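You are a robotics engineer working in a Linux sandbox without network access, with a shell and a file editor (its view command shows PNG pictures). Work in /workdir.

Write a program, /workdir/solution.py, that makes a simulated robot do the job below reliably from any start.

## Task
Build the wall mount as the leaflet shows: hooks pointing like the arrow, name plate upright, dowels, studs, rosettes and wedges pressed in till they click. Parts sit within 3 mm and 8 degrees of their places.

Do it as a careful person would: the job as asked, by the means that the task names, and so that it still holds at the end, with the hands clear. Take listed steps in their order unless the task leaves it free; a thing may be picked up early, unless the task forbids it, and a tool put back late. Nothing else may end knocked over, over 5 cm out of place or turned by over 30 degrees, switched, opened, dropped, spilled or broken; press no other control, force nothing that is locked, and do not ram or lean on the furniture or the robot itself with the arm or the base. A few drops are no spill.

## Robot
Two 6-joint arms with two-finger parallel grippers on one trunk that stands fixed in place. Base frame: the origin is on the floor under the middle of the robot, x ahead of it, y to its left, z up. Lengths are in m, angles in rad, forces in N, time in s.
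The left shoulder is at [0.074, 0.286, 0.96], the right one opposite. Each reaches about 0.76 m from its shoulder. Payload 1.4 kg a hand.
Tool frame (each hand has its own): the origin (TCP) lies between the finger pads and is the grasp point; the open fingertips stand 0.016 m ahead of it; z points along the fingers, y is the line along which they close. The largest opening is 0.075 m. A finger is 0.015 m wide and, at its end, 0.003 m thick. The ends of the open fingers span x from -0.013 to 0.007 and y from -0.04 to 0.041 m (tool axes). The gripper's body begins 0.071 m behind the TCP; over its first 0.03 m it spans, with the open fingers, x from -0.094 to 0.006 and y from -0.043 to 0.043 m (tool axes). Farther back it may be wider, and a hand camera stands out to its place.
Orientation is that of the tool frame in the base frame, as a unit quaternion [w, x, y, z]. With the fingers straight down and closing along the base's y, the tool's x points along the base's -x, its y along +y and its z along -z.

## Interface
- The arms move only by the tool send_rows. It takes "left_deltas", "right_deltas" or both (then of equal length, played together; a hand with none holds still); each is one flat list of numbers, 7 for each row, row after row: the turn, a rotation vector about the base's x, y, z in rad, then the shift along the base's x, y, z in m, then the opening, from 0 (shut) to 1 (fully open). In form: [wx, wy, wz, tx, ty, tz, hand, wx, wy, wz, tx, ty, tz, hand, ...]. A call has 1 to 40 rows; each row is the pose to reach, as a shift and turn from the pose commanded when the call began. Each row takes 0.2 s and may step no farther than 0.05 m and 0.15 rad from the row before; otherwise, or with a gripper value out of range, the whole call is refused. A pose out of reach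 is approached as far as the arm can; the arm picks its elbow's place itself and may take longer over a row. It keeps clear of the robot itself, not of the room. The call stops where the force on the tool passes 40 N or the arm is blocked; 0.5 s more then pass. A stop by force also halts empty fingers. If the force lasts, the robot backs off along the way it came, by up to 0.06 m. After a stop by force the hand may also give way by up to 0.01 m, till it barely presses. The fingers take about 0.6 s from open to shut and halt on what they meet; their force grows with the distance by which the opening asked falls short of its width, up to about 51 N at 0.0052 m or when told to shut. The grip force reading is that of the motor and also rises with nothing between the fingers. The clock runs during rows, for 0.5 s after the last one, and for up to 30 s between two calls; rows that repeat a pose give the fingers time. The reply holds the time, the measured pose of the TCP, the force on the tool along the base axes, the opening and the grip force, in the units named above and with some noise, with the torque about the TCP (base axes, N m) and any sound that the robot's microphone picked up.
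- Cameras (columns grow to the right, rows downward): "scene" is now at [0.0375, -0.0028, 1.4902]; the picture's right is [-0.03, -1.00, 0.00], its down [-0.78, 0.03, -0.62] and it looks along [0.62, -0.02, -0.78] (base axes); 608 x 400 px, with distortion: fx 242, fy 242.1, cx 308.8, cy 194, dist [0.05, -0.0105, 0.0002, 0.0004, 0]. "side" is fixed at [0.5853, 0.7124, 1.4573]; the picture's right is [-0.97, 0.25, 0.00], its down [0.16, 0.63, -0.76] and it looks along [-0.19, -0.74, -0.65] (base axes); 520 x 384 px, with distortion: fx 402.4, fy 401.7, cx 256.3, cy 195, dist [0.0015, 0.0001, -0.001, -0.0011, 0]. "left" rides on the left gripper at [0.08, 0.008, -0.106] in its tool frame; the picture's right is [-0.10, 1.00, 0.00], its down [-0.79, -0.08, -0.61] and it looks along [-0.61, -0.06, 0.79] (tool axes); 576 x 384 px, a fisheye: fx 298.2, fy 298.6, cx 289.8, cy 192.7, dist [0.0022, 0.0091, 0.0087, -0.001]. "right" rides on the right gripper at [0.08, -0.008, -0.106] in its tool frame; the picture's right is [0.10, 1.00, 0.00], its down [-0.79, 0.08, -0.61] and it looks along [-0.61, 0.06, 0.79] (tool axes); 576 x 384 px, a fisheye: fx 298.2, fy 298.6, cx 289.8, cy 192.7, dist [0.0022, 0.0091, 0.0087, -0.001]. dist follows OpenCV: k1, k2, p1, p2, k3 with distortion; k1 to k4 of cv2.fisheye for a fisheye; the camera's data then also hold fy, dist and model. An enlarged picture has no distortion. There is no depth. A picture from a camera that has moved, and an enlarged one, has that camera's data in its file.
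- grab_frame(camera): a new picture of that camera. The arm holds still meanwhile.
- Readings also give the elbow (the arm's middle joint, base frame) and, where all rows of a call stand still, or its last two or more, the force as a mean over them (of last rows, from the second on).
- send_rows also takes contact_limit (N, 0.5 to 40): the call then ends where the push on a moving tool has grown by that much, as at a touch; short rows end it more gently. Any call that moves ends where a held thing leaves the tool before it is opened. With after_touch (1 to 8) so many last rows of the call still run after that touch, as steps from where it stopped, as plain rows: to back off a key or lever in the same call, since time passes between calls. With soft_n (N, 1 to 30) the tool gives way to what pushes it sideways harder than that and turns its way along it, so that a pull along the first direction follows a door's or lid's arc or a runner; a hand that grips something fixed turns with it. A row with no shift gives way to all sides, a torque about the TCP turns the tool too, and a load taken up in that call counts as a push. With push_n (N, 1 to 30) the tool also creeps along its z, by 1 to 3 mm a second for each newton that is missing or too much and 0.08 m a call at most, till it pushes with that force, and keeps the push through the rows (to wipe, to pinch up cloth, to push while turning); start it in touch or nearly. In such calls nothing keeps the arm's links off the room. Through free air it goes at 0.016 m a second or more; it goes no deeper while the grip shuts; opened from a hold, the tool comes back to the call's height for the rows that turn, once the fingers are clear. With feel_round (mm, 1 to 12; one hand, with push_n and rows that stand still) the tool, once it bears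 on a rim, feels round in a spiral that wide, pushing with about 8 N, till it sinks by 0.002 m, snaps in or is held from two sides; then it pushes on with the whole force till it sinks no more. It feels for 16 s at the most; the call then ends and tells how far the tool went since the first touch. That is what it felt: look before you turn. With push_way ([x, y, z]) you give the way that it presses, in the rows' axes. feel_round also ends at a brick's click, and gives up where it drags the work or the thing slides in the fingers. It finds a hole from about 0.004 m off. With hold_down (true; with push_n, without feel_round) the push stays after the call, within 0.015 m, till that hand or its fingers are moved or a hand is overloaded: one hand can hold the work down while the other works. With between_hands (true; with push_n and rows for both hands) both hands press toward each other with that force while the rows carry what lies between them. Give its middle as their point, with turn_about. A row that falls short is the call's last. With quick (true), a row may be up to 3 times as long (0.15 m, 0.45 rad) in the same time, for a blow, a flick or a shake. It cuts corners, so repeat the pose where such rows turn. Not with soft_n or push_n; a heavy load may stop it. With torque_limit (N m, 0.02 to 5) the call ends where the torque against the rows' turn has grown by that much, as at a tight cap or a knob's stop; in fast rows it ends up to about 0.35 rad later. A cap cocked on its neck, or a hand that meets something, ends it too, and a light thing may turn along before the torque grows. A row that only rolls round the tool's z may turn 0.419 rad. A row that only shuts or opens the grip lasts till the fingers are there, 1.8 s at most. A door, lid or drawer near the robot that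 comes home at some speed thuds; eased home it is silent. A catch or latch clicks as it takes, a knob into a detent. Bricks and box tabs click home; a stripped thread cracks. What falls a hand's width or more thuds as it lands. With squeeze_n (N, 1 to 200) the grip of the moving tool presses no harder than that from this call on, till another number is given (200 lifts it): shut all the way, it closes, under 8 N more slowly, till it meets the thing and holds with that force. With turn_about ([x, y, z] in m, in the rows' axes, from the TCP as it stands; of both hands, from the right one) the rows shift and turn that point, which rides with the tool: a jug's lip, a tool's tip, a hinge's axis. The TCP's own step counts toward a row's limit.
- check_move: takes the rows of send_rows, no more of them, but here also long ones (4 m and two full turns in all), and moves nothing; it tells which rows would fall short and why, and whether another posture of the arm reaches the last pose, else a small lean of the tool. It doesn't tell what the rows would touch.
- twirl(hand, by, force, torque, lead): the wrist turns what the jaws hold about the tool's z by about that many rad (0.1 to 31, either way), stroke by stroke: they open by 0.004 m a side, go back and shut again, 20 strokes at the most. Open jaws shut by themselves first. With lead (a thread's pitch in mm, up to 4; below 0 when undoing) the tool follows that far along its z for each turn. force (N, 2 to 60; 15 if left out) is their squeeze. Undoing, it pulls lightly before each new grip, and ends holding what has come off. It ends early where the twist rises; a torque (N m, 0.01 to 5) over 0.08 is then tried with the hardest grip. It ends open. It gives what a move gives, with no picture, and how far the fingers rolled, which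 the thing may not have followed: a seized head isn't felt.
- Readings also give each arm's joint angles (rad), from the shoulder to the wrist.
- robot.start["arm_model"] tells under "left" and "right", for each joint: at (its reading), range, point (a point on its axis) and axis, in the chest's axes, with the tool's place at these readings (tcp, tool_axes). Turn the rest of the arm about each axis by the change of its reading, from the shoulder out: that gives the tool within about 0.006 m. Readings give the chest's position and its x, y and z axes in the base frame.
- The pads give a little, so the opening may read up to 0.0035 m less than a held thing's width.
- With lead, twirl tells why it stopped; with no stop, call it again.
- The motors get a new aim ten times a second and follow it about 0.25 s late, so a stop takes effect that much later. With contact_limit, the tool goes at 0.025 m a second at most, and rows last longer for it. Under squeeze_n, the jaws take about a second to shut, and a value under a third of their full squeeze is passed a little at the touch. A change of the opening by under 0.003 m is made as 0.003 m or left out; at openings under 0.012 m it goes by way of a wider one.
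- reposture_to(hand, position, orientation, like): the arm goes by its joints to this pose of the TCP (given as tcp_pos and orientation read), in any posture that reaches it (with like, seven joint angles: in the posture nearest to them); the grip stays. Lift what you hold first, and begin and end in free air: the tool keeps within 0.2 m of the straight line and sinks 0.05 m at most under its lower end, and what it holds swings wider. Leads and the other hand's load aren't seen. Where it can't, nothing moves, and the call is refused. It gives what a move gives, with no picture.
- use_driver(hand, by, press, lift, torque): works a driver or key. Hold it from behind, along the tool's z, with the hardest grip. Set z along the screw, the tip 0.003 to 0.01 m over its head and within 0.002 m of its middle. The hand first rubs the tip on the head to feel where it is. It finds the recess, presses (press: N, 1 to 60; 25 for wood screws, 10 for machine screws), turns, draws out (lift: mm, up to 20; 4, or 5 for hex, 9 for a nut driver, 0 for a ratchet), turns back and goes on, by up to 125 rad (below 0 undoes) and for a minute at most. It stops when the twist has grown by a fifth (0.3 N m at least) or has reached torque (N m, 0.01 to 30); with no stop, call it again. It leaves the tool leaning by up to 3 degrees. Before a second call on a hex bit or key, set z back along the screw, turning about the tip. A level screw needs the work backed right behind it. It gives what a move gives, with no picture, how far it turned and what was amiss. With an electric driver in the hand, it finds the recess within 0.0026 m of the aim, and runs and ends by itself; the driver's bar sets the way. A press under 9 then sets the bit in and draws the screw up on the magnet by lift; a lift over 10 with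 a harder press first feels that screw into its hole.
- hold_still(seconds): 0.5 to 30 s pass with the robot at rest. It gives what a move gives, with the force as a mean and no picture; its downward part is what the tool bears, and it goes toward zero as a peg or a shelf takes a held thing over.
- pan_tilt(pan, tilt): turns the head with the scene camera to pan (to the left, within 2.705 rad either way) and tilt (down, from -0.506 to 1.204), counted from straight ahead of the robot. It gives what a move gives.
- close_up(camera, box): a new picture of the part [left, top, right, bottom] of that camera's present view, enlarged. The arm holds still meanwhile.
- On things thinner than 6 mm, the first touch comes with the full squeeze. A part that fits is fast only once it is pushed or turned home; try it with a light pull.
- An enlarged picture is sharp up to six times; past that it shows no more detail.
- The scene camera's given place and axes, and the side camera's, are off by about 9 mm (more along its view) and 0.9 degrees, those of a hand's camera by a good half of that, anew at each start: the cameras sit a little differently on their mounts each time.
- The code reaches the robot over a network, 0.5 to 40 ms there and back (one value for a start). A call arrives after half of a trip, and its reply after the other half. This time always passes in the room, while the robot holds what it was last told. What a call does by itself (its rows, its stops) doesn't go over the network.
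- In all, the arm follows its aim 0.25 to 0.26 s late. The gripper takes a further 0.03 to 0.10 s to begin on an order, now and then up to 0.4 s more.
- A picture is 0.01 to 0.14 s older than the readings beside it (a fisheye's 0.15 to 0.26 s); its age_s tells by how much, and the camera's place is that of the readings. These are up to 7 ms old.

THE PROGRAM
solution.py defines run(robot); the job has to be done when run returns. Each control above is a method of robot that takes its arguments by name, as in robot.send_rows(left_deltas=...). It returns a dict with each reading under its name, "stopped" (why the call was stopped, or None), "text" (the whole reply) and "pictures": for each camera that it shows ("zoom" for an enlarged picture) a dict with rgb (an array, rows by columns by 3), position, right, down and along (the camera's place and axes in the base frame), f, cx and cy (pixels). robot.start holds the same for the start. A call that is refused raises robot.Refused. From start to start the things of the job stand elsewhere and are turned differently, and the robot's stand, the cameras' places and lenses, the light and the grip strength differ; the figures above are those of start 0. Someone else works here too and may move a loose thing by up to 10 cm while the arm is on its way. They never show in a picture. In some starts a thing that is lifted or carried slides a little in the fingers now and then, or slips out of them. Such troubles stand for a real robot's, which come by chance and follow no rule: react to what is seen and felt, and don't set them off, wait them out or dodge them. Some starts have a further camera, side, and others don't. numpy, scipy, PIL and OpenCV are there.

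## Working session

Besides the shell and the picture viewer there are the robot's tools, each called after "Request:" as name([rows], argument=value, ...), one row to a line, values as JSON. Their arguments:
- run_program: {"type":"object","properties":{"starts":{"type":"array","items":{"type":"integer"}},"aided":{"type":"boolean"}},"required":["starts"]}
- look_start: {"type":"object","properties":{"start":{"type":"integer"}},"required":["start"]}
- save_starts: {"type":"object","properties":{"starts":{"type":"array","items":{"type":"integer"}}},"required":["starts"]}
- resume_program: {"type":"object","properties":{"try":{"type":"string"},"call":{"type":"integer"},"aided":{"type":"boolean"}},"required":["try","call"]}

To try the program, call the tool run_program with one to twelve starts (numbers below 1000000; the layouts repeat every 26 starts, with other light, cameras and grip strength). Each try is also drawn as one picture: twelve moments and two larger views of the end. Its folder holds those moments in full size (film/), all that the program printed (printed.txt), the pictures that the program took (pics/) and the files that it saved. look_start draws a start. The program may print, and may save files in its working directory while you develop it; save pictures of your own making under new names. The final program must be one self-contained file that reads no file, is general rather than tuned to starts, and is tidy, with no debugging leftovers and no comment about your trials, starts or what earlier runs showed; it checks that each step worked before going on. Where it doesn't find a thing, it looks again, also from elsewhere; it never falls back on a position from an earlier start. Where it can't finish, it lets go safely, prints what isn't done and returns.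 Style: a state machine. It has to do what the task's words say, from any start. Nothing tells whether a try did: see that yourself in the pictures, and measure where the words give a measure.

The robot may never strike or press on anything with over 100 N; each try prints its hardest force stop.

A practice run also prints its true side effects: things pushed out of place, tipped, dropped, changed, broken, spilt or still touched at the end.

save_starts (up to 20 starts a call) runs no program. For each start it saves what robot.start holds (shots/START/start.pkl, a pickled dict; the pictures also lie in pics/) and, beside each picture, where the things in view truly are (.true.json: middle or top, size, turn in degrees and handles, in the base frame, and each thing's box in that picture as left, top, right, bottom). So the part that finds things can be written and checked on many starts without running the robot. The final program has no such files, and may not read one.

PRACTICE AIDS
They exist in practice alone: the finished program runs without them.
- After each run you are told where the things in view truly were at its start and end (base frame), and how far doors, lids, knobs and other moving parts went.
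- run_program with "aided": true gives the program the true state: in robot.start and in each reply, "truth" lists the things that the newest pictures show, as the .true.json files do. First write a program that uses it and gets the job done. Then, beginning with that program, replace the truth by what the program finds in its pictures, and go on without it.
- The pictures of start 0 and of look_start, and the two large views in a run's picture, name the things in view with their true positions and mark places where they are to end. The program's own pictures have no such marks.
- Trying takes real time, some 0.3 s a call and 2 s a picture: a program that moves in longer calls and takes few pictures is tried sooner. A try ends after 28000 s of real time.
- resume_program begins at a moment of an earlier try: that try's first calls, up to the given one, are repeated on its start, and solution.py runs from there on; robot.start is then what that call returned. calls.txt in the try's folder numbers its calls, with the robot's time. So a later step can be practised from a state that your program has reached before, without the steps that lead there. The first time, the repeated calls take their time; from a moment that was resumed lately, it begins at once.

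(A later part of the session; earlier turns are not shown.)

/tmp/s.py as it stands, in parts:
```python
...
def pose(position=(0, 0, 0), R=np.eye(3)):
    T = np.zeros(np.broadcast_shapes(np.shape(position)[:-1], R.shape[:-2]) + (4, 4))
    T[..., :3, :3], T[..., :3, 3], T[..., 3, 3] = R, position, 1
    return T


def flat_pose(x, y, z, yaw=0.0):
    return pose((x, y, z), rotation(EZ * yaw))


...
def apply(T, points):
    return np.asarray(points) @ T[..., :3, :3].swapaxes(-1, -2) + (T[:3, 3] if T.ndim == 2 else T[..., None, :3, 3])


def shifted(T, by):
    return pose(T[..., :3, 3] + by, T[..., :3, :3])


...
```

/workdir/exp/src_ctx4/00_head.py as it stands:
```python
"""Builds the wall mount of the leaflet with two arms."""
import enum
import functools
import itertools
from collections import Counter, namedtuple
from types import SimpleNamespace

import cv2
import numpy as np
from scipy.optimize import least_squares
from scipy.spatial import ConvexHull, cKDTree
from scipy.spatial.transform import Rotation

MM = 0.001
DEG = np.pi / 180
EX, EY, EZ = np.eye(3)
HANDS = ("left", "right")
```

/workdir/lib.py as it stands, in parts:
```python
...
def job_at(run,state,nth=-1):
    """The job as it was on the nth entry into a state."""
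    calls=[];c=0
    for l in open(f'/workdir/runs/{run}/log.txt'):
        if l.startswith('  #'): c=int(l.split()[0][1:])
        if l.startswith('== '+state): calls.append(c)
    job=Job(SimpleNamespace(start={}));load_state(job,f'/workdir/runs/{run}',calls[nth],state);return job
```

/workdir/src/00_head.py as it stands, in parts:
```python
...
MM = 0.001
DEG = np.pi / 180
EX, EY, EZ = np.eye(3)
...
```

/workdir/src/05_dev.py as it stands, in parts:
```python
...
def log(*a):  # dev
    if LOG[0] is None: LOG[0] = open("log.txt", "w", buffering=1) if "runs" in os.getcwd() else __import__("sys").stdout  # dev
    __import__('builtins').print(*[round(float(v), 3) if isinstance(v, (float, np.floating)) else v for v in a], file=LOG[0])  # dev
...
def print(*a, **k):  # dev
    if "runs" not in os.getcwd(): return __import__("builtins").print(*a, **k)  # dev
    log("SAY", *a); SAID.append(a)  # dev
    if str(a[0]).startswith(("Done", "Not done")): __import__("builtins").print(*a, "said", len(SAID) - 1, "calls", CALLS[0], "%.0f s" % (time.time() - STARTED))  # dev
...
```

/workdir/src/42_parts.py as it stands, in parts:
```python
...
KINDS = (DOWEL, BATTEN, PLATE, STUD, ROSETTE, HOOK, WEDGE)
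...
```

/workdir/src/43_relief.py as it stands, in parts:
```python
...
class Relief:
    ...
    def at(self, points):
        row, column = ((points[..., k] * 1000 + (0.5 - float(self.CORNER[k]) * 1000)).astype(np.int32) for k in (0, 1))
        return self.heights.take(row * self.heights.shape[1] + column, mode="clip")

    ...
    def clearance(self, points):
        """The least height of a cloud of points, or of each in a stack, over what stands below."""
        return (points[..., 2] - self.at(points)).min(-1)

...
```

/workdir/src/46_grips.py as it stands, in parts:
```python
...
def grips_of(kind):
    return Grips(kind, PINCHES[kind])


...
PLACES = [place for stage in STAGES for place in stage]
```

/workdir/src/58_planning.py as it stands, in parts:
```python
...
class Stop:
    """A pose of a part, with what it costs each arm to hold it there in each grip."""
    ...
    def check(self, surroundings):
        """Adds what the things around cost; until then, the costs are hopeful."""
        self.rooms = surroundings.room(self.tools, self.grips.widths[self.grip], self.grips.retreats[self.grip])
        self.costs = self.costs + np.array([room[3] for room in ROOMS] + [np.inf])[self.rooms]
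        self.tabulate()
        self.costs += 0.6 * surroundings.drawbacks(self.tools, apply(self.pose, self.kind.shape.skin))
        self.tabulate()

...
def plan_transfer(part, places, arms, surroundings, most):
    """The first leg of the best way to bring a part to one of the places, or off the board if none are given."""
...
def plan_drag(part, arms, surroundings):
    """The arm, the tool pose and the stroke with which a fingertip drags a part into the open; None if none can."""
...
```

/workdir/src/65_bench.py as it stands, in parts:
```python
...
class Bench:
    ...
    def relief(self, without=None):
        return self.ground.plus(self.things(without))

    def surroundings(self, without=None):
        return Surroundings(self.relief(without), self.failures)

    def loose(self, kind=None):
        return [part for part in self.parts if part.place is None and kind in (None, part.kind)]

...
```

```bash
cd /workdir && cat > exp/strays.py <<'E'
# strays.py RUNS N [kinds]: how often a dropped part that lies level can be taken
from lib import *
log.__globals__['LOG'][0]=open('/dev/null','w')
N=int(sys.argv[2]);tot=Counter()
RESTS={'dowel':[1,1,1,1,0],'batten':[0,0,0,1],'plate':[0,0,0,0,1],'stud':[2,2,2,1],'rosette':[1,1,2,3,3],'hook':[1,2,1,2,3],'wedge':[1,1,1,2]}
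def cases(run,kind,N):
    rng=np.random.default_rng(1);plans=[];n=-1
    for l in open(f'runs/{run}/log.txt'):
        if l.startswith('== PLAN'): n+=1
        if l.startswith('route ') and (not plans or plans[-1][1]!=n): plans.append((l.split()[1],n))
    ns=[n for k,n in plans if k==kind.name];job=job_at(run,'PLAN',ns[len(ns)//2]);b=job.bench;b.failures=[]
    if not b.loose(kind): return
    part=b.loose(kind)[0];places=[p for p in PLACES if p.kind is kind and p not in [q.place for q in b.parts]];S=b.surroundings(part);src=part.middle
    while N:
        pl=places[rng.integers(len(places))];xy=src[:2]+rng.uniform(0,1)*(pl.pose[:2,3]-src[:2])+rng.normal(0,.04,2)
        if xy[0]<-.22: continue
        r=rng.choice(RESTS[kind.name]);yaw=rng.uniform(-np.pi,np.pi)
        T=flat_pose(*xy,float(S.relief.at(np.r_[xy,0])),yaw)@kind.rests[r].pose
        P=apply(T,kind.shape.skin)
        if S.relief.clearance(P)<-.6*MM or (S.relief.at(P)>P[:,2].min()-MM).mean()<.6: continue
        part.pose=T;N-=1
        yield job,part,places,S,r,yaw
def grippable(part,arms,S):
    s=Stop(part.kind,grips_of(part.kind),part.pose,arms);n=len(s.tools);s.check(S)
    return 'noreach' if not n else 'noroom' if not len(s.tools) else 'noroute'
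if __name__=='__main__':
  for run in sys.argv[1].split(','):
    for kind in KINDS:
        if len(sys.argv)>3 and kind.name not in sys.argv[3]: continue
        out=[];t=time.time()
        for job,part,places,S,r,yaw in cases(run,kind,N):
            T=part.pose;arms=job.rig.arms;tr=plan_transfer(part,places,arms,S,4);res='ok' if tr else 'none';why=[]
            if not tr:
                for k in range(3):
                    why.append(grippable(part,arms,S));d=plan_drag(part,arms,S)
                    if not d: res='nodrag';break
                    part.pose=shifted(part.pose,d[2]);part.pose=shifted(part.pose,-EZ*max(S.relief.clearance(part.skin),0));res='dragno'
                    if plan_transfer(part,places,arms,S,4): res='dragok';break
            elif tr.source.play<2.2*MM: res='tight'
            out.append(res);tot[kind.name,res]+=1
            if res not in('ok','tight'): print('   ',run,kind.name,res,'rest',r,(T[:3,3]/MM).round(),'yaw',round(yaw/DEG),*why,flush=True)
        print(run,kind.name,dict(Counter(out)),'%.0fs'%(time.time()-t),flush=True)
  print(sorted(tot.items()))
E
(./py exp/strays.py 022_start83 30 wedge > v/s1.txt 2>&1 &  ./py exp/strays.py 022_start78 30 wedge > v/s2.txt 2>&1; wait); cat v/s1.txt v/s2.txt; cat src/43_relief.py
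```

```text
    022_start83 wedge dragno rest 1 [33. 17. 22.] yaw -68 noroom noroom noroom
    022_start83 wedge dragno rest 1 [  64. -110.   22.] yaw -170 noroom noroom noroom
    022_start83 wedge dragno rest 2 [  52. -228.    9.] yaw 166 noroute noroute noroute
    022_start83 wedge dragno rest 1 [  6. -10.  32.] yaw 122 noroom noroom noroom
    022_start83 wedge dragok rest 1 [  21. -260.    3.] yaw 115 noroom noroom
    022_start83 wedge dragok rest 1 [-5. 25. 32.] yaw -111 noroom
    022_start83 wedge dragno rest 1 [  29. -287.    3.] yaw 167 noroom noroom noroom
    022_start83 wedge dragok rest 1 [-10.  12.  31.] yaw -66 noroom
    022_start83 wedge dragok rest 1 [  10. -283.   18.] yaw -86 noroom noroom
    022_start83 wedge dragok rest 1 [  51. -269.    3.] yaw 112 noroom noroom noroom
    022_start83 wedge dragok rest 1 [  40. -237.    3.] yaw 105 noroom noroom
    022_start83 wedge dragok rest 2 [   2. -217.    9.] yaw 0 noroute
    022_start83 wedge dragno rest 1 [  54. -233.    3.] yaw 176 noroom noroom noroom
    022_start83 wedge dragno rest 1 [  80. -222.    3.] yaw -174 noroom noroom noroom
    022_start83 wedge dragok rest 1 [  42. -259.    3.] yaw 130 noroom
    022_start83 wedge dragok rest 1 [  30. -114.   22.] yaw -90 noroom noroom
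    022_start83 wedge dragok rest 1 [ 25. -73.  37.] yaw -128 noroom
022_start83 wedge {'dragno': 7, 'ok': 13, 'dragok': 10} 147s
[(('wedge', 'dragno'), 7), (('wedge', 'dragok'), 10), (('wedge', 'ok'), 13)]
    022_start78 wedge dragno rest 1 [33. 17. 22.] yaw -68 noroom noroom noroom
    022_start78 wedge dragno rest 1 [  64. -110.   22.] yaw -170 noroom noroom noroom
    022_start78 wedge dragno rest 2 [  52. -228.    9.] yaw 166 noroute noroute noroute
    022_start78 wedge dragok rest 1 [  6. -10.  32.] yaw 122 noroom
    022_start78 wedge dragok rest 1 [-5. 25. 32.] yaw -111 noroom noroom
    022_start78 wedge dragno rest 1 [  29. -287.    3.] yaw 167 noroom noroom noroom
    022_start78 wedge dragok rest 1 [  17. -245.    3.] yaw 139 noroom noroom noroom
    022_start78 wedge dragok rest 1 [-10.  12.  32.] yaw -66 noroom
    022_start78 wedge dragno rest 1 [  54. -233.    3.] yaw 176 noroom noroom noroom
    022_start78 wedge dragno rest 1 [  80. -222.    3.] yaw -174 noroom noroom noroom
    022_start78 wedge dragok rest 1 [  42. -259.    3.] yaw 130 noroom noroom
    022_start78 wedge dragok rest 1 [ 25. -73.  37.] yaw -128 noroom
022_start78 wedge {'dragno': 6, 'ok': 18, 'dragok': 6} 148s
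[(('wedge', 'dragno'), 6), (('wedge', 'dragok'), 6), (('wedge', 'ok'), 18)]
# ---------------------------------------------------------------- heights

class Relief:
    """How high things stand at each square millimetre of the work frame."""
    CORNER = np.array([-0.6, -0.8])

    def __init__(self, heights=None):
        self.heights = np.full((1000, 1600), TABLE, np.float32) if heights is None else heights

    def cells(self, points):
        return np.clip((points[..., :2] - self.CORNER) / MM + 0.5, 0, np.array(self.heights.shape) - 1).astype(np.int32)

    def at(self, points):
        row, column = ((points[..., k] * 1000 + (0.5 - float(self.CORNER[k]) * 1000)).astype(np.int32) for k in (0, 1))
        return self.heights.take(row * self.heights.shape[1] + column, mode="clip")

    def fill(self, corners, height, heights=None):
        hull = cv2.convexHull(np.ascontiguousarray(self.cells(corners)[:, ::-1]))
        cv2.fillConvexPoly(self.heights if heights is None else heights, hull, float(height))

    def plus(self, things):
        """A copy to which these (shape, pose) pairs are added."""
        heights = self.heights.copy()
        for shape, T in things:
            cells = self.cells(apply(T, shape.corners))
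            whole = tuple(slice(low, high + 1) for low, high in zip(cells.min(0), cells.max(0)))
            before = heights[whole].copy()
            for solid in shape.solids:
                cells = self.cells(apply(T, solid.corners))
                window = tuple(slice(low, high + 1) for low, high in zip(cells.min(0), cells.max(0)))
                spots = np.moveaxis(np.mgrid[window], 0, -1) * MM + self.CORNER - T[:2, 3]
                normals = solid.planes[:, :3] @ T[:3, :3].T
                slope = np.where(np.abs(normals[:, 2]) < 1e-6, 1e-6, normals[:, 2])
                cuts = T[2, 3] - (spots @ normals[:, :2].T + solid.planes[:, 3]) / slope
                top, bottom = cuts[..., slope > 0].min(-1), cuts[..., slope < 0].max(-1)
                heights[window] = np.maximum(heights[window], np.where(top >= bottom, top, TABLE))
            for mouth in shape.mouths if abs(T[2, 2]) > 0.95 else ():
                self.fill(apply(T, mouth), T[2, 3], heights)
            heights[whole] = np.maximum(heights[whole], before)
        return Relief(heights)

    def grown(self, millimetres):
        """A copy in which things are wider all round; narrower for a negative number."""
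        disc = cv2.getStructuringElement(cv2.MORPH_ELLIPSE, (2 * abs(millimetres) + 1,) * 2)
        return Relief((cv2.dilate if millimetres > 0 else cv2.erode)(self.heights, disc))

    def clearance(self, points):
        """The least height of a cloud of points, or of each in a stack, over what stands below."""
        return (points[..., 2] - self.at(points)).min(-1)

    def openness(self, eyes, points):
        """For each eye, the share that it sees of those points which lie above the relief."""
        points = points[points[:, 2] > self.at(points) + MM].astype(np.float32)
        rays = eyes[:, None].astype(np.float32) - points
        clear = np.ones(rays.shape[:2], bool)
        for share in np.geomspace(0.02, 0.9, 20).tolist():
            clear &= points[:, 2] + share * rays[..., 2] > self.at(points + share * rays)
        return clear.sum(1) / max(len(points), 1)


BARE_TRAY = Relief().plus([(TRAY, np.eye(4))])
```

```bash
cd /workdir && ls && wc -l src/*.py
```

```text
build.py
crop.py
ed.py
exp
kin.py
lg
lib.py
limit.txt
mont.py
noinspect.txt
ortho.py
pics
py
runs
shots
solution.py
src
start0
tr
truth.py
v
    19 src/00_head.py
    93 src/05_dev.py
    69 src/10_poses.py
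   191 src/20_shapes.py
   224 src/30_views.py
    82 src/40_tray.py
   120 src/42_parts.py
    61 src/43_relief.py
    99 src/45_gripper.py
   166 src/46_grips.py
   192 src/50_arms.py
   338 src/55_finding.py
   264 src/58_planning.py
   234 src/60_rig.py
   146 src/62_holding.py
   120 src/65_bench.py
   573 src/70_job.py
  2991 total
```

```bash
cd /workdir && cat src/00_head.py src/05_dev.py src/10_poses.py src/42_parts.py
```

```text
"""Builds the wall mount of the leaflet with two arms."""
import enum
import functools
import itertools
import re
from collections import Counter, namedtuple
from types import SimpleNamespace

import cv2
import numpy as np
from scipy.ndimage import median_filter
from scipy.optimize import least_squares
from scipy.spatial import ConvexHull, cKDTree
from scipy.spatial.transform import Rotation

MM = 0.001
DEG = np.pi / 180
EX, EY, EZ = np.eye(3)
HANDS = ("left", "right")
import pickle, time, os  # dev
np.set_printoptions(precision=3, suppress=True, linewidth=220)  # dev
LOG = [None]  # dev
def log(*a):  # dev
    if LOG[0] is None: LOG[0] = open("log.txt", "w", buffering=1) if "runs" in os.getcwd() else __import__("sys").stdout  # dev
    __import__('builtins').print(*[round(float(v), 3) if isinstance(v, (float, np.floating)) else v for v in a], file=LOG[0])  # dev
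def short(d): return "[%s | %s]" % (" ".join("%.1f" % v for v in d[:3] * 1000), " ".join("%.1f" % v for v in d[3:] / DEG))  # dev
CALLS = [0]; TRUTH = [None]; FAULTS = np.random.default_rng(); DROP = [False]  # dev
def inject(rig, arm, poses):  # dev
    """Practice only: lets the part fall somewhere along a carry, as a slip would."""  # dev
    wanted, DROP[0] = DROP[0], False  # dev
    if not wanted or not os.path.exists("/workdir/inject.txt") or FAULTS.random() > float(open("/workdir/inject.txt").read()): return False  # dev
    k = min(int(FAULTS.uniform(0.3, 0.95) * len(poses)), len(poses) - 3, 37); log("INJECT at row", k, "of", len(poses))  # dev
    steps = difference(np.array(poses[:k + 2]), arm.commanded)  # dev
    rig.call("send_rows", **{arm.hand + "_deltas": np.c_[steps[:, 3:], steps[:, :3], np.r_[np.zeros(k), [min(1, arm.gap / FULL_GAP + .15)] * 2]].ravel().tolist()})  # dev
    arm.commanded = arm.read; rig.set_gap(arm, 0); return True  # dev
def trace(control, arguments, rig):  # dev
    CALLS[0] += 1; r = rig.reply  # dev
    if r.get("truth") and arguments.get("camera") == "scene" and control == "grab_frame": TRUTH[0] = r["truth"]  # dev
    if control in ("grab_frame", "close_up"): return log("  #%d" % CALLS[0], control, arguments["camera"])  # dev
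    extra = [l for l in r["text"].split("\n") if not l.startswith(("left", "right", "chest", "head", "clock", "truth", "stops so far"))]  # dev
    for a in rig.arms:  # dev
        rows = arguments.get(a.hand + "_deltas")  # dev
        if rows: log("  #%d t%.0f" % (CALLS[0], r["clock"]), a.hand, len(rows) // 7, {k: (np.round(v, 2).tolist()) for k, v in arguments.items() if "deltas" not in k} or "", "at", (a.pose_at(a.q)[:3, 3] * 1000).round(1), "F", r[a.hand + "_wrist_force"], "gap %.1f/%.0f" % (a.gap * 1000, r[a.hand + "_grip_force"]), *[e[:150] for e in extra[:2]])  # dev
STARTED = time.time()  # dev
SAID = []  # dev
def print(*a, **k):  # dev
    if "runs" not in os.getcwd(): return __import__("builtins").print(*a, **k)  # dev
    log("SAY", *a); SAID.append(a)  # dev
    if str(a[0]).startswith(("Done", "Not done")): __import__("builtins").print(*a, "said", len(SAID) - 1, "calls", CALLS[0], "%.0f s" % (time.time() - STARTED))  # dev
BEFORE = {}  # dev
def give_up(job, kind):  # dev
    limit = float(open("/workdir/limit.txt").read()) if os.path.exists("/workdir/limit.txt") else 99  # dev
    if job.setbacks - BEFORE.setdefault(kind, job.setbacks) < limit: return False  # dev
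    log("GIVE UP", kind.name); STAGES[:] = [s for s in STAGES if s[0].kind is not kind and kind not in [g.kind for g in s[0].guides]]; return True  # dev
def lean(T): return "%+.0f/%.0f" % (np.arccos(-T[2, 2]) / DEG * np.sign(-T[2, 0] + 1e-9), np.arctan2(-T[0, 1], T[1, 1]) / DEG)  # dev
def snap(tag, view, items, scale=None, others=()):  # dev
    if "runs" not in os.getcwd(): return  # dev
    os.makedirs("dbg", exist_ok=True)  # dev
    scale = scale or (2 if view.fisheye else 1)  # dev
    im = cv2.resize(view.rgb, None, fx=scale, fy=scale, interpolation=cv2.INTER_CUBIC)  # dev
    for s, T in items:  # dev
        for u in view.project(outline(view, s, T, others).points):  # dev
            cv2.circle(im, (int((u[0] + .5) * scale * 16 - 8), int((u[1] + .5) * scale * 16 - 8)), 16, (0, 255, 0), -1, cv2.LINE_AA, 4)  # dev
    cv2.imwrite("dbg/%04d_%s.jpg" % (CALLS[0], tag), im[:, :, ::-1], [cv2.IMWRITE_JPEG_QUALITY, 85])  # dev
    if tag != "stock":  # dev
        names = {id(k.shape): k.name for k in KINDS} | {id(TRAY): "tray", id(LEAFLET): "leaflet"}  # dev
        named = lambda L: [(names.get(id(s)) or round(float(np.abs(s.corners[:, 1]).min() * 2000)), T) for s, T in L]  # dev
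        with open("fits.pkl", "ab") as f: pickle.dump(dict(call=CALLS[0], tag=tag, shot=view.shot, pose=view.pose, items=named(items), others=named(others)), f)  # dev
class Keeper(pickle.Pickler):  # dev
    def persistent_id(self, o):  # dev
        if isinstance(o, Kind): return ("kind", KINDS.index(o))  # dev
        if isinstance(o, Place): return ("place", PLACES.index(o))  # dev
        if isinstance(o, Arm): return ("arm", HANDS.index(o.hand))  # dev
        if isinstance(o, Part): return ("part", id(o), KINDS.index(o.kind), o.pose, o.place and PLACES.index(o.place), o.home, o.seen_closely, o.doubtful)  # dev
def checkpoint(job, state):  # dev
    if "runs" not in os.getcwd() or job.bench is None: return  # dev
    b = job.bench; tr = job.transfer and tuple(job.transfer._replace(source=tuple(job.transfer.source), target=tuple(job.transfer.target)))  # dev
    d = dict(state=state.name, call=CALLS[0], parts=b.parts, failures=b.failures, doubts=b.doubts, truth=TRUTH[0], leaflet=b.leaflet[0][1], head=job.rig.head.pose, shot=job.rig.head.picture, clicked=job.rig.clicked,  # dev
             arms=[{k: v for k, v in a.__dict__.items() if k != "linkage"} for a in job.rig.arms], arm=job.arm, part=job.part, transfer=tr, target=job.target and tuple(job.target), held=job.held, tries=dict(job.tries), setbacks=job.setbacks)  # dev
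    with open("states.pkl", "ab") as f: Keeper(f).dump(d)  # dev
def load_state(job, folder, call, state=None):  # dev
    made = {}  # dev
    class Loader(pickle.Unpickler):  # dev
        def persistent_load(self, p):  # dev
            if p[0] == "part":  # dev
                part = made.setdefault(p[1], Part(KINDS[p[2]], p[3])); part.pose, part.place, part.home, part.seen_closely = p[3], None if p[4] is None else PLACES[p[4]], p[5], p[6]; part.doubtful = len(p) > 7 and p[7]  # dev
                return part  # dev
            return {"kind": KINDS, "place": PLACES, "arm": job.rig.arms}[p[0]][p[1]]  # dev
    with open(folder + "/states.pkl", "rb") as f:  # dev
        while True:  # dev
            made.clear(); d = Loader(f).load()  # dev
            if d["call"] == call and state in (None, d["state"]): break  # dev
    for a, k in zip(job.rig.arms, d["arms"]):  # dev
        a.__dict__.update(k)  # dev
        if len(a.errors) == 15: a.errors = Arm.USUAL.copy(); q = a.q; a.q, T = a.sightings.pop(); a.learn(a.base @ T); a.learn(a.base @ T); a.q = q  # dev
    job.rig.head = View({**d["shot"], "rgb": np.zeros((400, 608, 3), np.uint8)}); job.rig.head.pose = d["head"]; job.rig.clicked = d["clicked"]  # dev
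    job.bench = Bench(job.rig.arms, d["leaflet"]); job.bench.parts, job.bench.failures, job.bench.doubts, TRUTH[0] = d["parts"], d["failures"], d.get("doubts", []), d.get("truth")  # dev
    t = d["transfer"]; job.transfer = t and Transfer(*t[:4], Station(*t[4]), Station(*t[5]), *t[6:])  # dev
    job.arm, job.part, job.target, job.held, job.tries, job.setbacks = d["arm"], d["part"], d["target"] and Station(*d["target"]), d["held"], Counter(d.get("tries", {})), d.get("setbacks", 0)  # dev
    CALLS[0] = call  # dev
    return State[d["state"]]  # dev
def resumed(job, state):  # dev
    if not os.path.exists("/workdir/resume.txt"): return state  # dev
    folder, call, *name = open("/workdir/resume.txt").read().split(); os.remove("/workdir/resume.txt")  # dev
    return load_state(job, "/workdir/runs/" + folder, int(call), *name)  # dev
def inspect(job):  # dev
    if job.held is not None or job.bench is None or os.path.exists("/workdir/noinspect.txt"): return  # dev
    for arm in job.rig.arms:  # dev
        view = job.look_from(arm, (-0.02, 0.06, 0.15), 0, 10)  # dev
        for part in job.bench.parts:  # dev
            if part.place and part.middle[1] * arm.side > -0.01 and job.shows(view, part):  # dev
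                s, T = fit_at_rest(part, job.rig.look_closely(arm, view, part), job.hiding(view, part), [view]); log("   final", part.kind.name, short(difference(T, part.place.pose)), s)  # dev
# ---------------------------------------------------------------- poses

def unit(v):
    v = np.asarray(v, float)
    return v / np.maximum(np.linalg.norm(v, axis=-1, keepdims=True), 1e-12)


def rotation(vector):
    vector = np.asarray(vector, float)
    return cv2.Rodrigues(vector)[0] if vector.ndim == 1 else Rotation.from_rotvec(vector).as_matrix()


def pose(position=(0, 0, 0), R=np.eye(3)):
    T = np.zeros(np.broadcast_shapes(np.shape(position)[:-1], R.shape[:-2]) + (4, 4))
    T[..., :3, :3], T[..., :3, 3], T[..., 3, 3] = R, position, 1
    return T


def flat_pose(x, y, z, yaw=0.0):
    return pose((x, y, z), rotation(EZ * yaw))


def tool_pose(position, yaw=0.0, tilt=0.0):
    """Fingers down with the camera on the robot's side, then leaning forward by tilt and turned by yaw."""
    return pose(position, rotation(EZ * yaw) @ rotation(-EY * tilt) @ np.diag([-1.0, 1, -1]))


def inverse(T):
    back = T[..., :3, :3].swapaxes(-1, -2)
    return pose(-(back @ T[..., :3, 3:])[..., 0], back)


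def apply(T, points):
    return np.asarray(points) @ T[..., :3, :3].swapaxes(-1, -2) + (T[:3, 3] if T.ndim == 2 else T[..., None, :3, 3])


def shifted(T, by):
    return pose(T[..., :3, 3] + by, T[..., :3, :3])


def nudged(T, step, pivot=None):
    """T after a shift step[:3] and a turn step[3:] about the pivot (its own origin if left out)."""
    R = rotation(step[3:])
    pivot = T[:3, 3] if pivot is None else pivot
    return pose(pivot + R @ (T[:3, 3] - pivot) + step[:3], R @ T[:3, :3])


def difference(A, B):
    """The shift and turn that lead from pose B to pose A."""
    turn = Rotation.from_matrix(A[..., :3, :3] @ B[..., :3, :3].swapaxes(-1, -2)).as_rotvec()
    return np.concatenate([A[..., :3, 3] - B[..., :3, 3], turn], -1)


def apart(A, B):
    """The distance and the angle between two poses."""
    step = difference(A, B)
    return np.linalg.norm(step[..., :3], axis=-1), np.linalg.norm(step[..., 3:], axis=-1)


def between(A, B, share):
    return nudged(A, difference(B, A) * share)


def yaw_of(T):
    return np.arctan2(T[1, 0], T[0, 0])


def wrapped(angle):
    return (angle + np.pi) % (2 * np.pi) - np.pi
# ---------------------------------------------------------------- the parts
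# A part's origin is the middle of its foot; its axes are the work frame's once it is fitted.

def turned_shape(*profiles, rounded=False):
    shape = Shape(1.2 * MM)
    for profile in profiles:
        shape.add_turned(np.array(profile) * MM, rounded)
    return shape


def hook_shape():
    bends = ((19.2, 47.8, 7.2, 180, 90), (23, 60, 5, -90, 0), (21.2, 63.2, 6.8, 0, 90), (-5.2, 63.2, 6.8, 90, 180))
    profile = [(-12, 0), (12, 0)] + [(x + radius * np.cos(angle), z + radius * np.sin(angle))
                                     for x, z, radius, *ends in bends for angle in np.linspace(*ends, 4) * DEG]
    shape = Shape(3 * MM, rounding=1 * MM)
    shape.add_prism(np.array(profile) * MM, -9.53 * MM, 9.53 * MM, pose(R=rotation(EX * np.pi / 2)),
                    pieces=[(0, 1, 2, 17), (2, 3, 16, 17), (3, 4, 15, 16), range(4, 16)])
    return shape


def wedge_shape():
    shape = Shape(2 * MM)
    foot, waist, top = (np.c_[rectangle(0, 0, thick, wide), np.full(4, z)] * MM
                        for thick, wide, z in ((4.6, 16, 0), (7, 18, 11), (7, 18, 36)))
    for low, high in ((foot, waist), (waist, top)):
        sides = unit(np.cross(np.roll(low, -1, 0) - low, high - low))
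        for i in range(4):
            shape.add_edge(low[i], high[i], sides[i - 1], sides[i])
            if low is foot:
                shape.add_edge(low[i - 1], low[i], -EZ, sides[i - 1])
            else:
                shape.add_edge(high[i - 1], high[i], EZ, sides[i - 1])
    shape.solids.append(Solid(np.vstack([foot, waist, top])))
    return shape


def batten_shape():
    shape = Shape(3 * MM)
    shape.add_prism(rectangle(0, 0, 0.1856, 0.04), 0, 14 * MM)
    for side in (-1, 1):
        shape.add_hole(side * 0.079, 0, 14 * MM, 13.6 * MM)
        shape.add_slot(rectangle(side * 0.041, 0, 32.6 * MM, 20.4 * MM), 14 * MM)
    return shape


def plate_shape():
    shape = Shape(2 * MM)
    shape.add_prism(rectangle(0, 0, 31.9 * MM, 85.9 * MM), 0, 9 * MM)
    shape.add_rim(rectangle(0, 0, 24 * MM, 44.2 * MM), 9.4 * MM, bright=-1)
    for side in (-1, 1):
        shape.add_hole(0, side * 31.1 * MM, 9 * MM, 7.85 * MM)
    return shape


def resting(shape, roll, pitch):
    """The pose of a shape that is rolled and pitched by so many degrees and rests at the origin."""
    R = rotation(EX * roll * DEG) @ rotation(EY * pitch * DEG)
    return pose(-np.r_[(R @ shape.middle)[:2], (shape.corners @ R[2]).min()], R)


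# A way to rest: the pose, and the turn about the vertical after which it looks the same (0 if round).
Rest = namedtuple("Rest", "pose period")


class Kind:
    """A kind of part, with the ways in which it rests on a level ground or leans on something, and its seats in the holders.

    Rests and leans are given as roll, pitch and period in degrees.
    """

    def __init__(self, name, count, colour, shape, rests, leans, seats=()):
        self.name, self.count, self.colour, self.shape, self.seats = name, count, colour, shape, seats
        self.rests, self.leans = ([Rest(resting(shape, roll, pitch), period * DEG) for roll, pitch, period in ways]
                                  for ways in (rests, [(*lean, 360) for lean in leans]))


DOWEL = Kind("dowel", 4, "pale",
             turned_shape([(4.8, 0), (5.6, 0.55), (6, 1.5), (6, 32.5), (5.6, 33.45), (4.8, 34)], rounded=True),
             [(0, 0, 0), (0, 90, 180)], [(0, 25), (0, 48), (0, 70)], [flat_pose(x, y, 0) for x, y in DOWEL_RACK])
BATTEN = Kind("batten", 2, "walnut", batten_shape(), [(0, 0, 180), (90, 0, 180), (25, 0, 360)], [(0, 8), (15, 8), (-15, 8)])
PLATE = Kind("plate", 1, "slate", plate_shape(), [(0, 0, 180), (0, 90, 360), (0, 25, 360)], [(12, 0), (0, 48)])
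STUD = Kind("stud", 2, "brass", turned_shape([(2, 0), (3, 1.25), (3, 19)], [(7, 19), (7, 27), (4, 30)]),
            [(0, 0, 0), (0, 180, 0), (0, 80, 360)], [(0, 30), (0, 55), (0, 110), (0, 135)],
            [flat_pose(x, y, 2 * MM) for x, y in STUD_HOLDERS])
PEG_PROFILE = [(4.8, 0), (6, 1.5), (6, 11)]
PEG = turned_shape(PEG_PROFILE, rounded=True)
ROSETTE = Kind("rosette", 2, "walnut",
               turned_shape(PEG_PROFILE, [(13.93, 11), (13.93, 20.1), (10.9, 23.9), (6, 25.6), (0, 26.1)], rounded=True),
               [(0, 0, 0), (0, 180, 0), (0, 90, 360), (0, 50, 360)], [(0, 25), (0, 125), (0, 155)],
               [flat_pose(x, y, 2 * MM) for x, y in ROSETTE_HOLDERS])
HOOK = Kind("hook", 4, "pale", hook_shape(),
            [(0, 0, 360), (90, 0, 360), (-90, 0, 360), (0, -90, 360), (0, 180, 360), (0, 75, 360)],
            [(70, 0), (-70, 0), (110, 0), (-110, 0), (0, -70), (0, -110), (25, -90), (-25, -90), (65, -90), (-65, -90)])
WEDGE = Kind("wedge", 4, "red", wedge_shape(), [(0, 0, 180), (0, 90, 360), (90, 0, 360), (0, 180, 180)],
             [(0, 40), (0, 65), (0, 115), (0, 140), (35, 90), (65, 0), (115, 0)],
             [flat_pose(x, y, 0) for x, y in WEDGE_RACK])
KINDS = (DOWEL, BATTEN, PLATE, STUD, ROSETTE, HOOK, WEDGE)


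class Part:
    """One of the parts, where it was last seen; the place in the wall mount that it has, and whether it is home.

    A doubtful part is to be looked at from near before the work goes on.
    """

    def __init__(self, kind, T, merit=0.0):
        self.kind, self.pose, self.merit = kind, T, merit
        self.place, self.home, self.seen_closely, self.doubtful = None, False, False, False

    @property
    def middle(self):
        return apply(self.pose, self.kind.shape.middle)

    @property
    def skin(self):
        return apply(self.pose, self.kind.shape.skin)


def shapes_of(parts):
    return [(part.kind.shape, part.pose) for part in parts]
```

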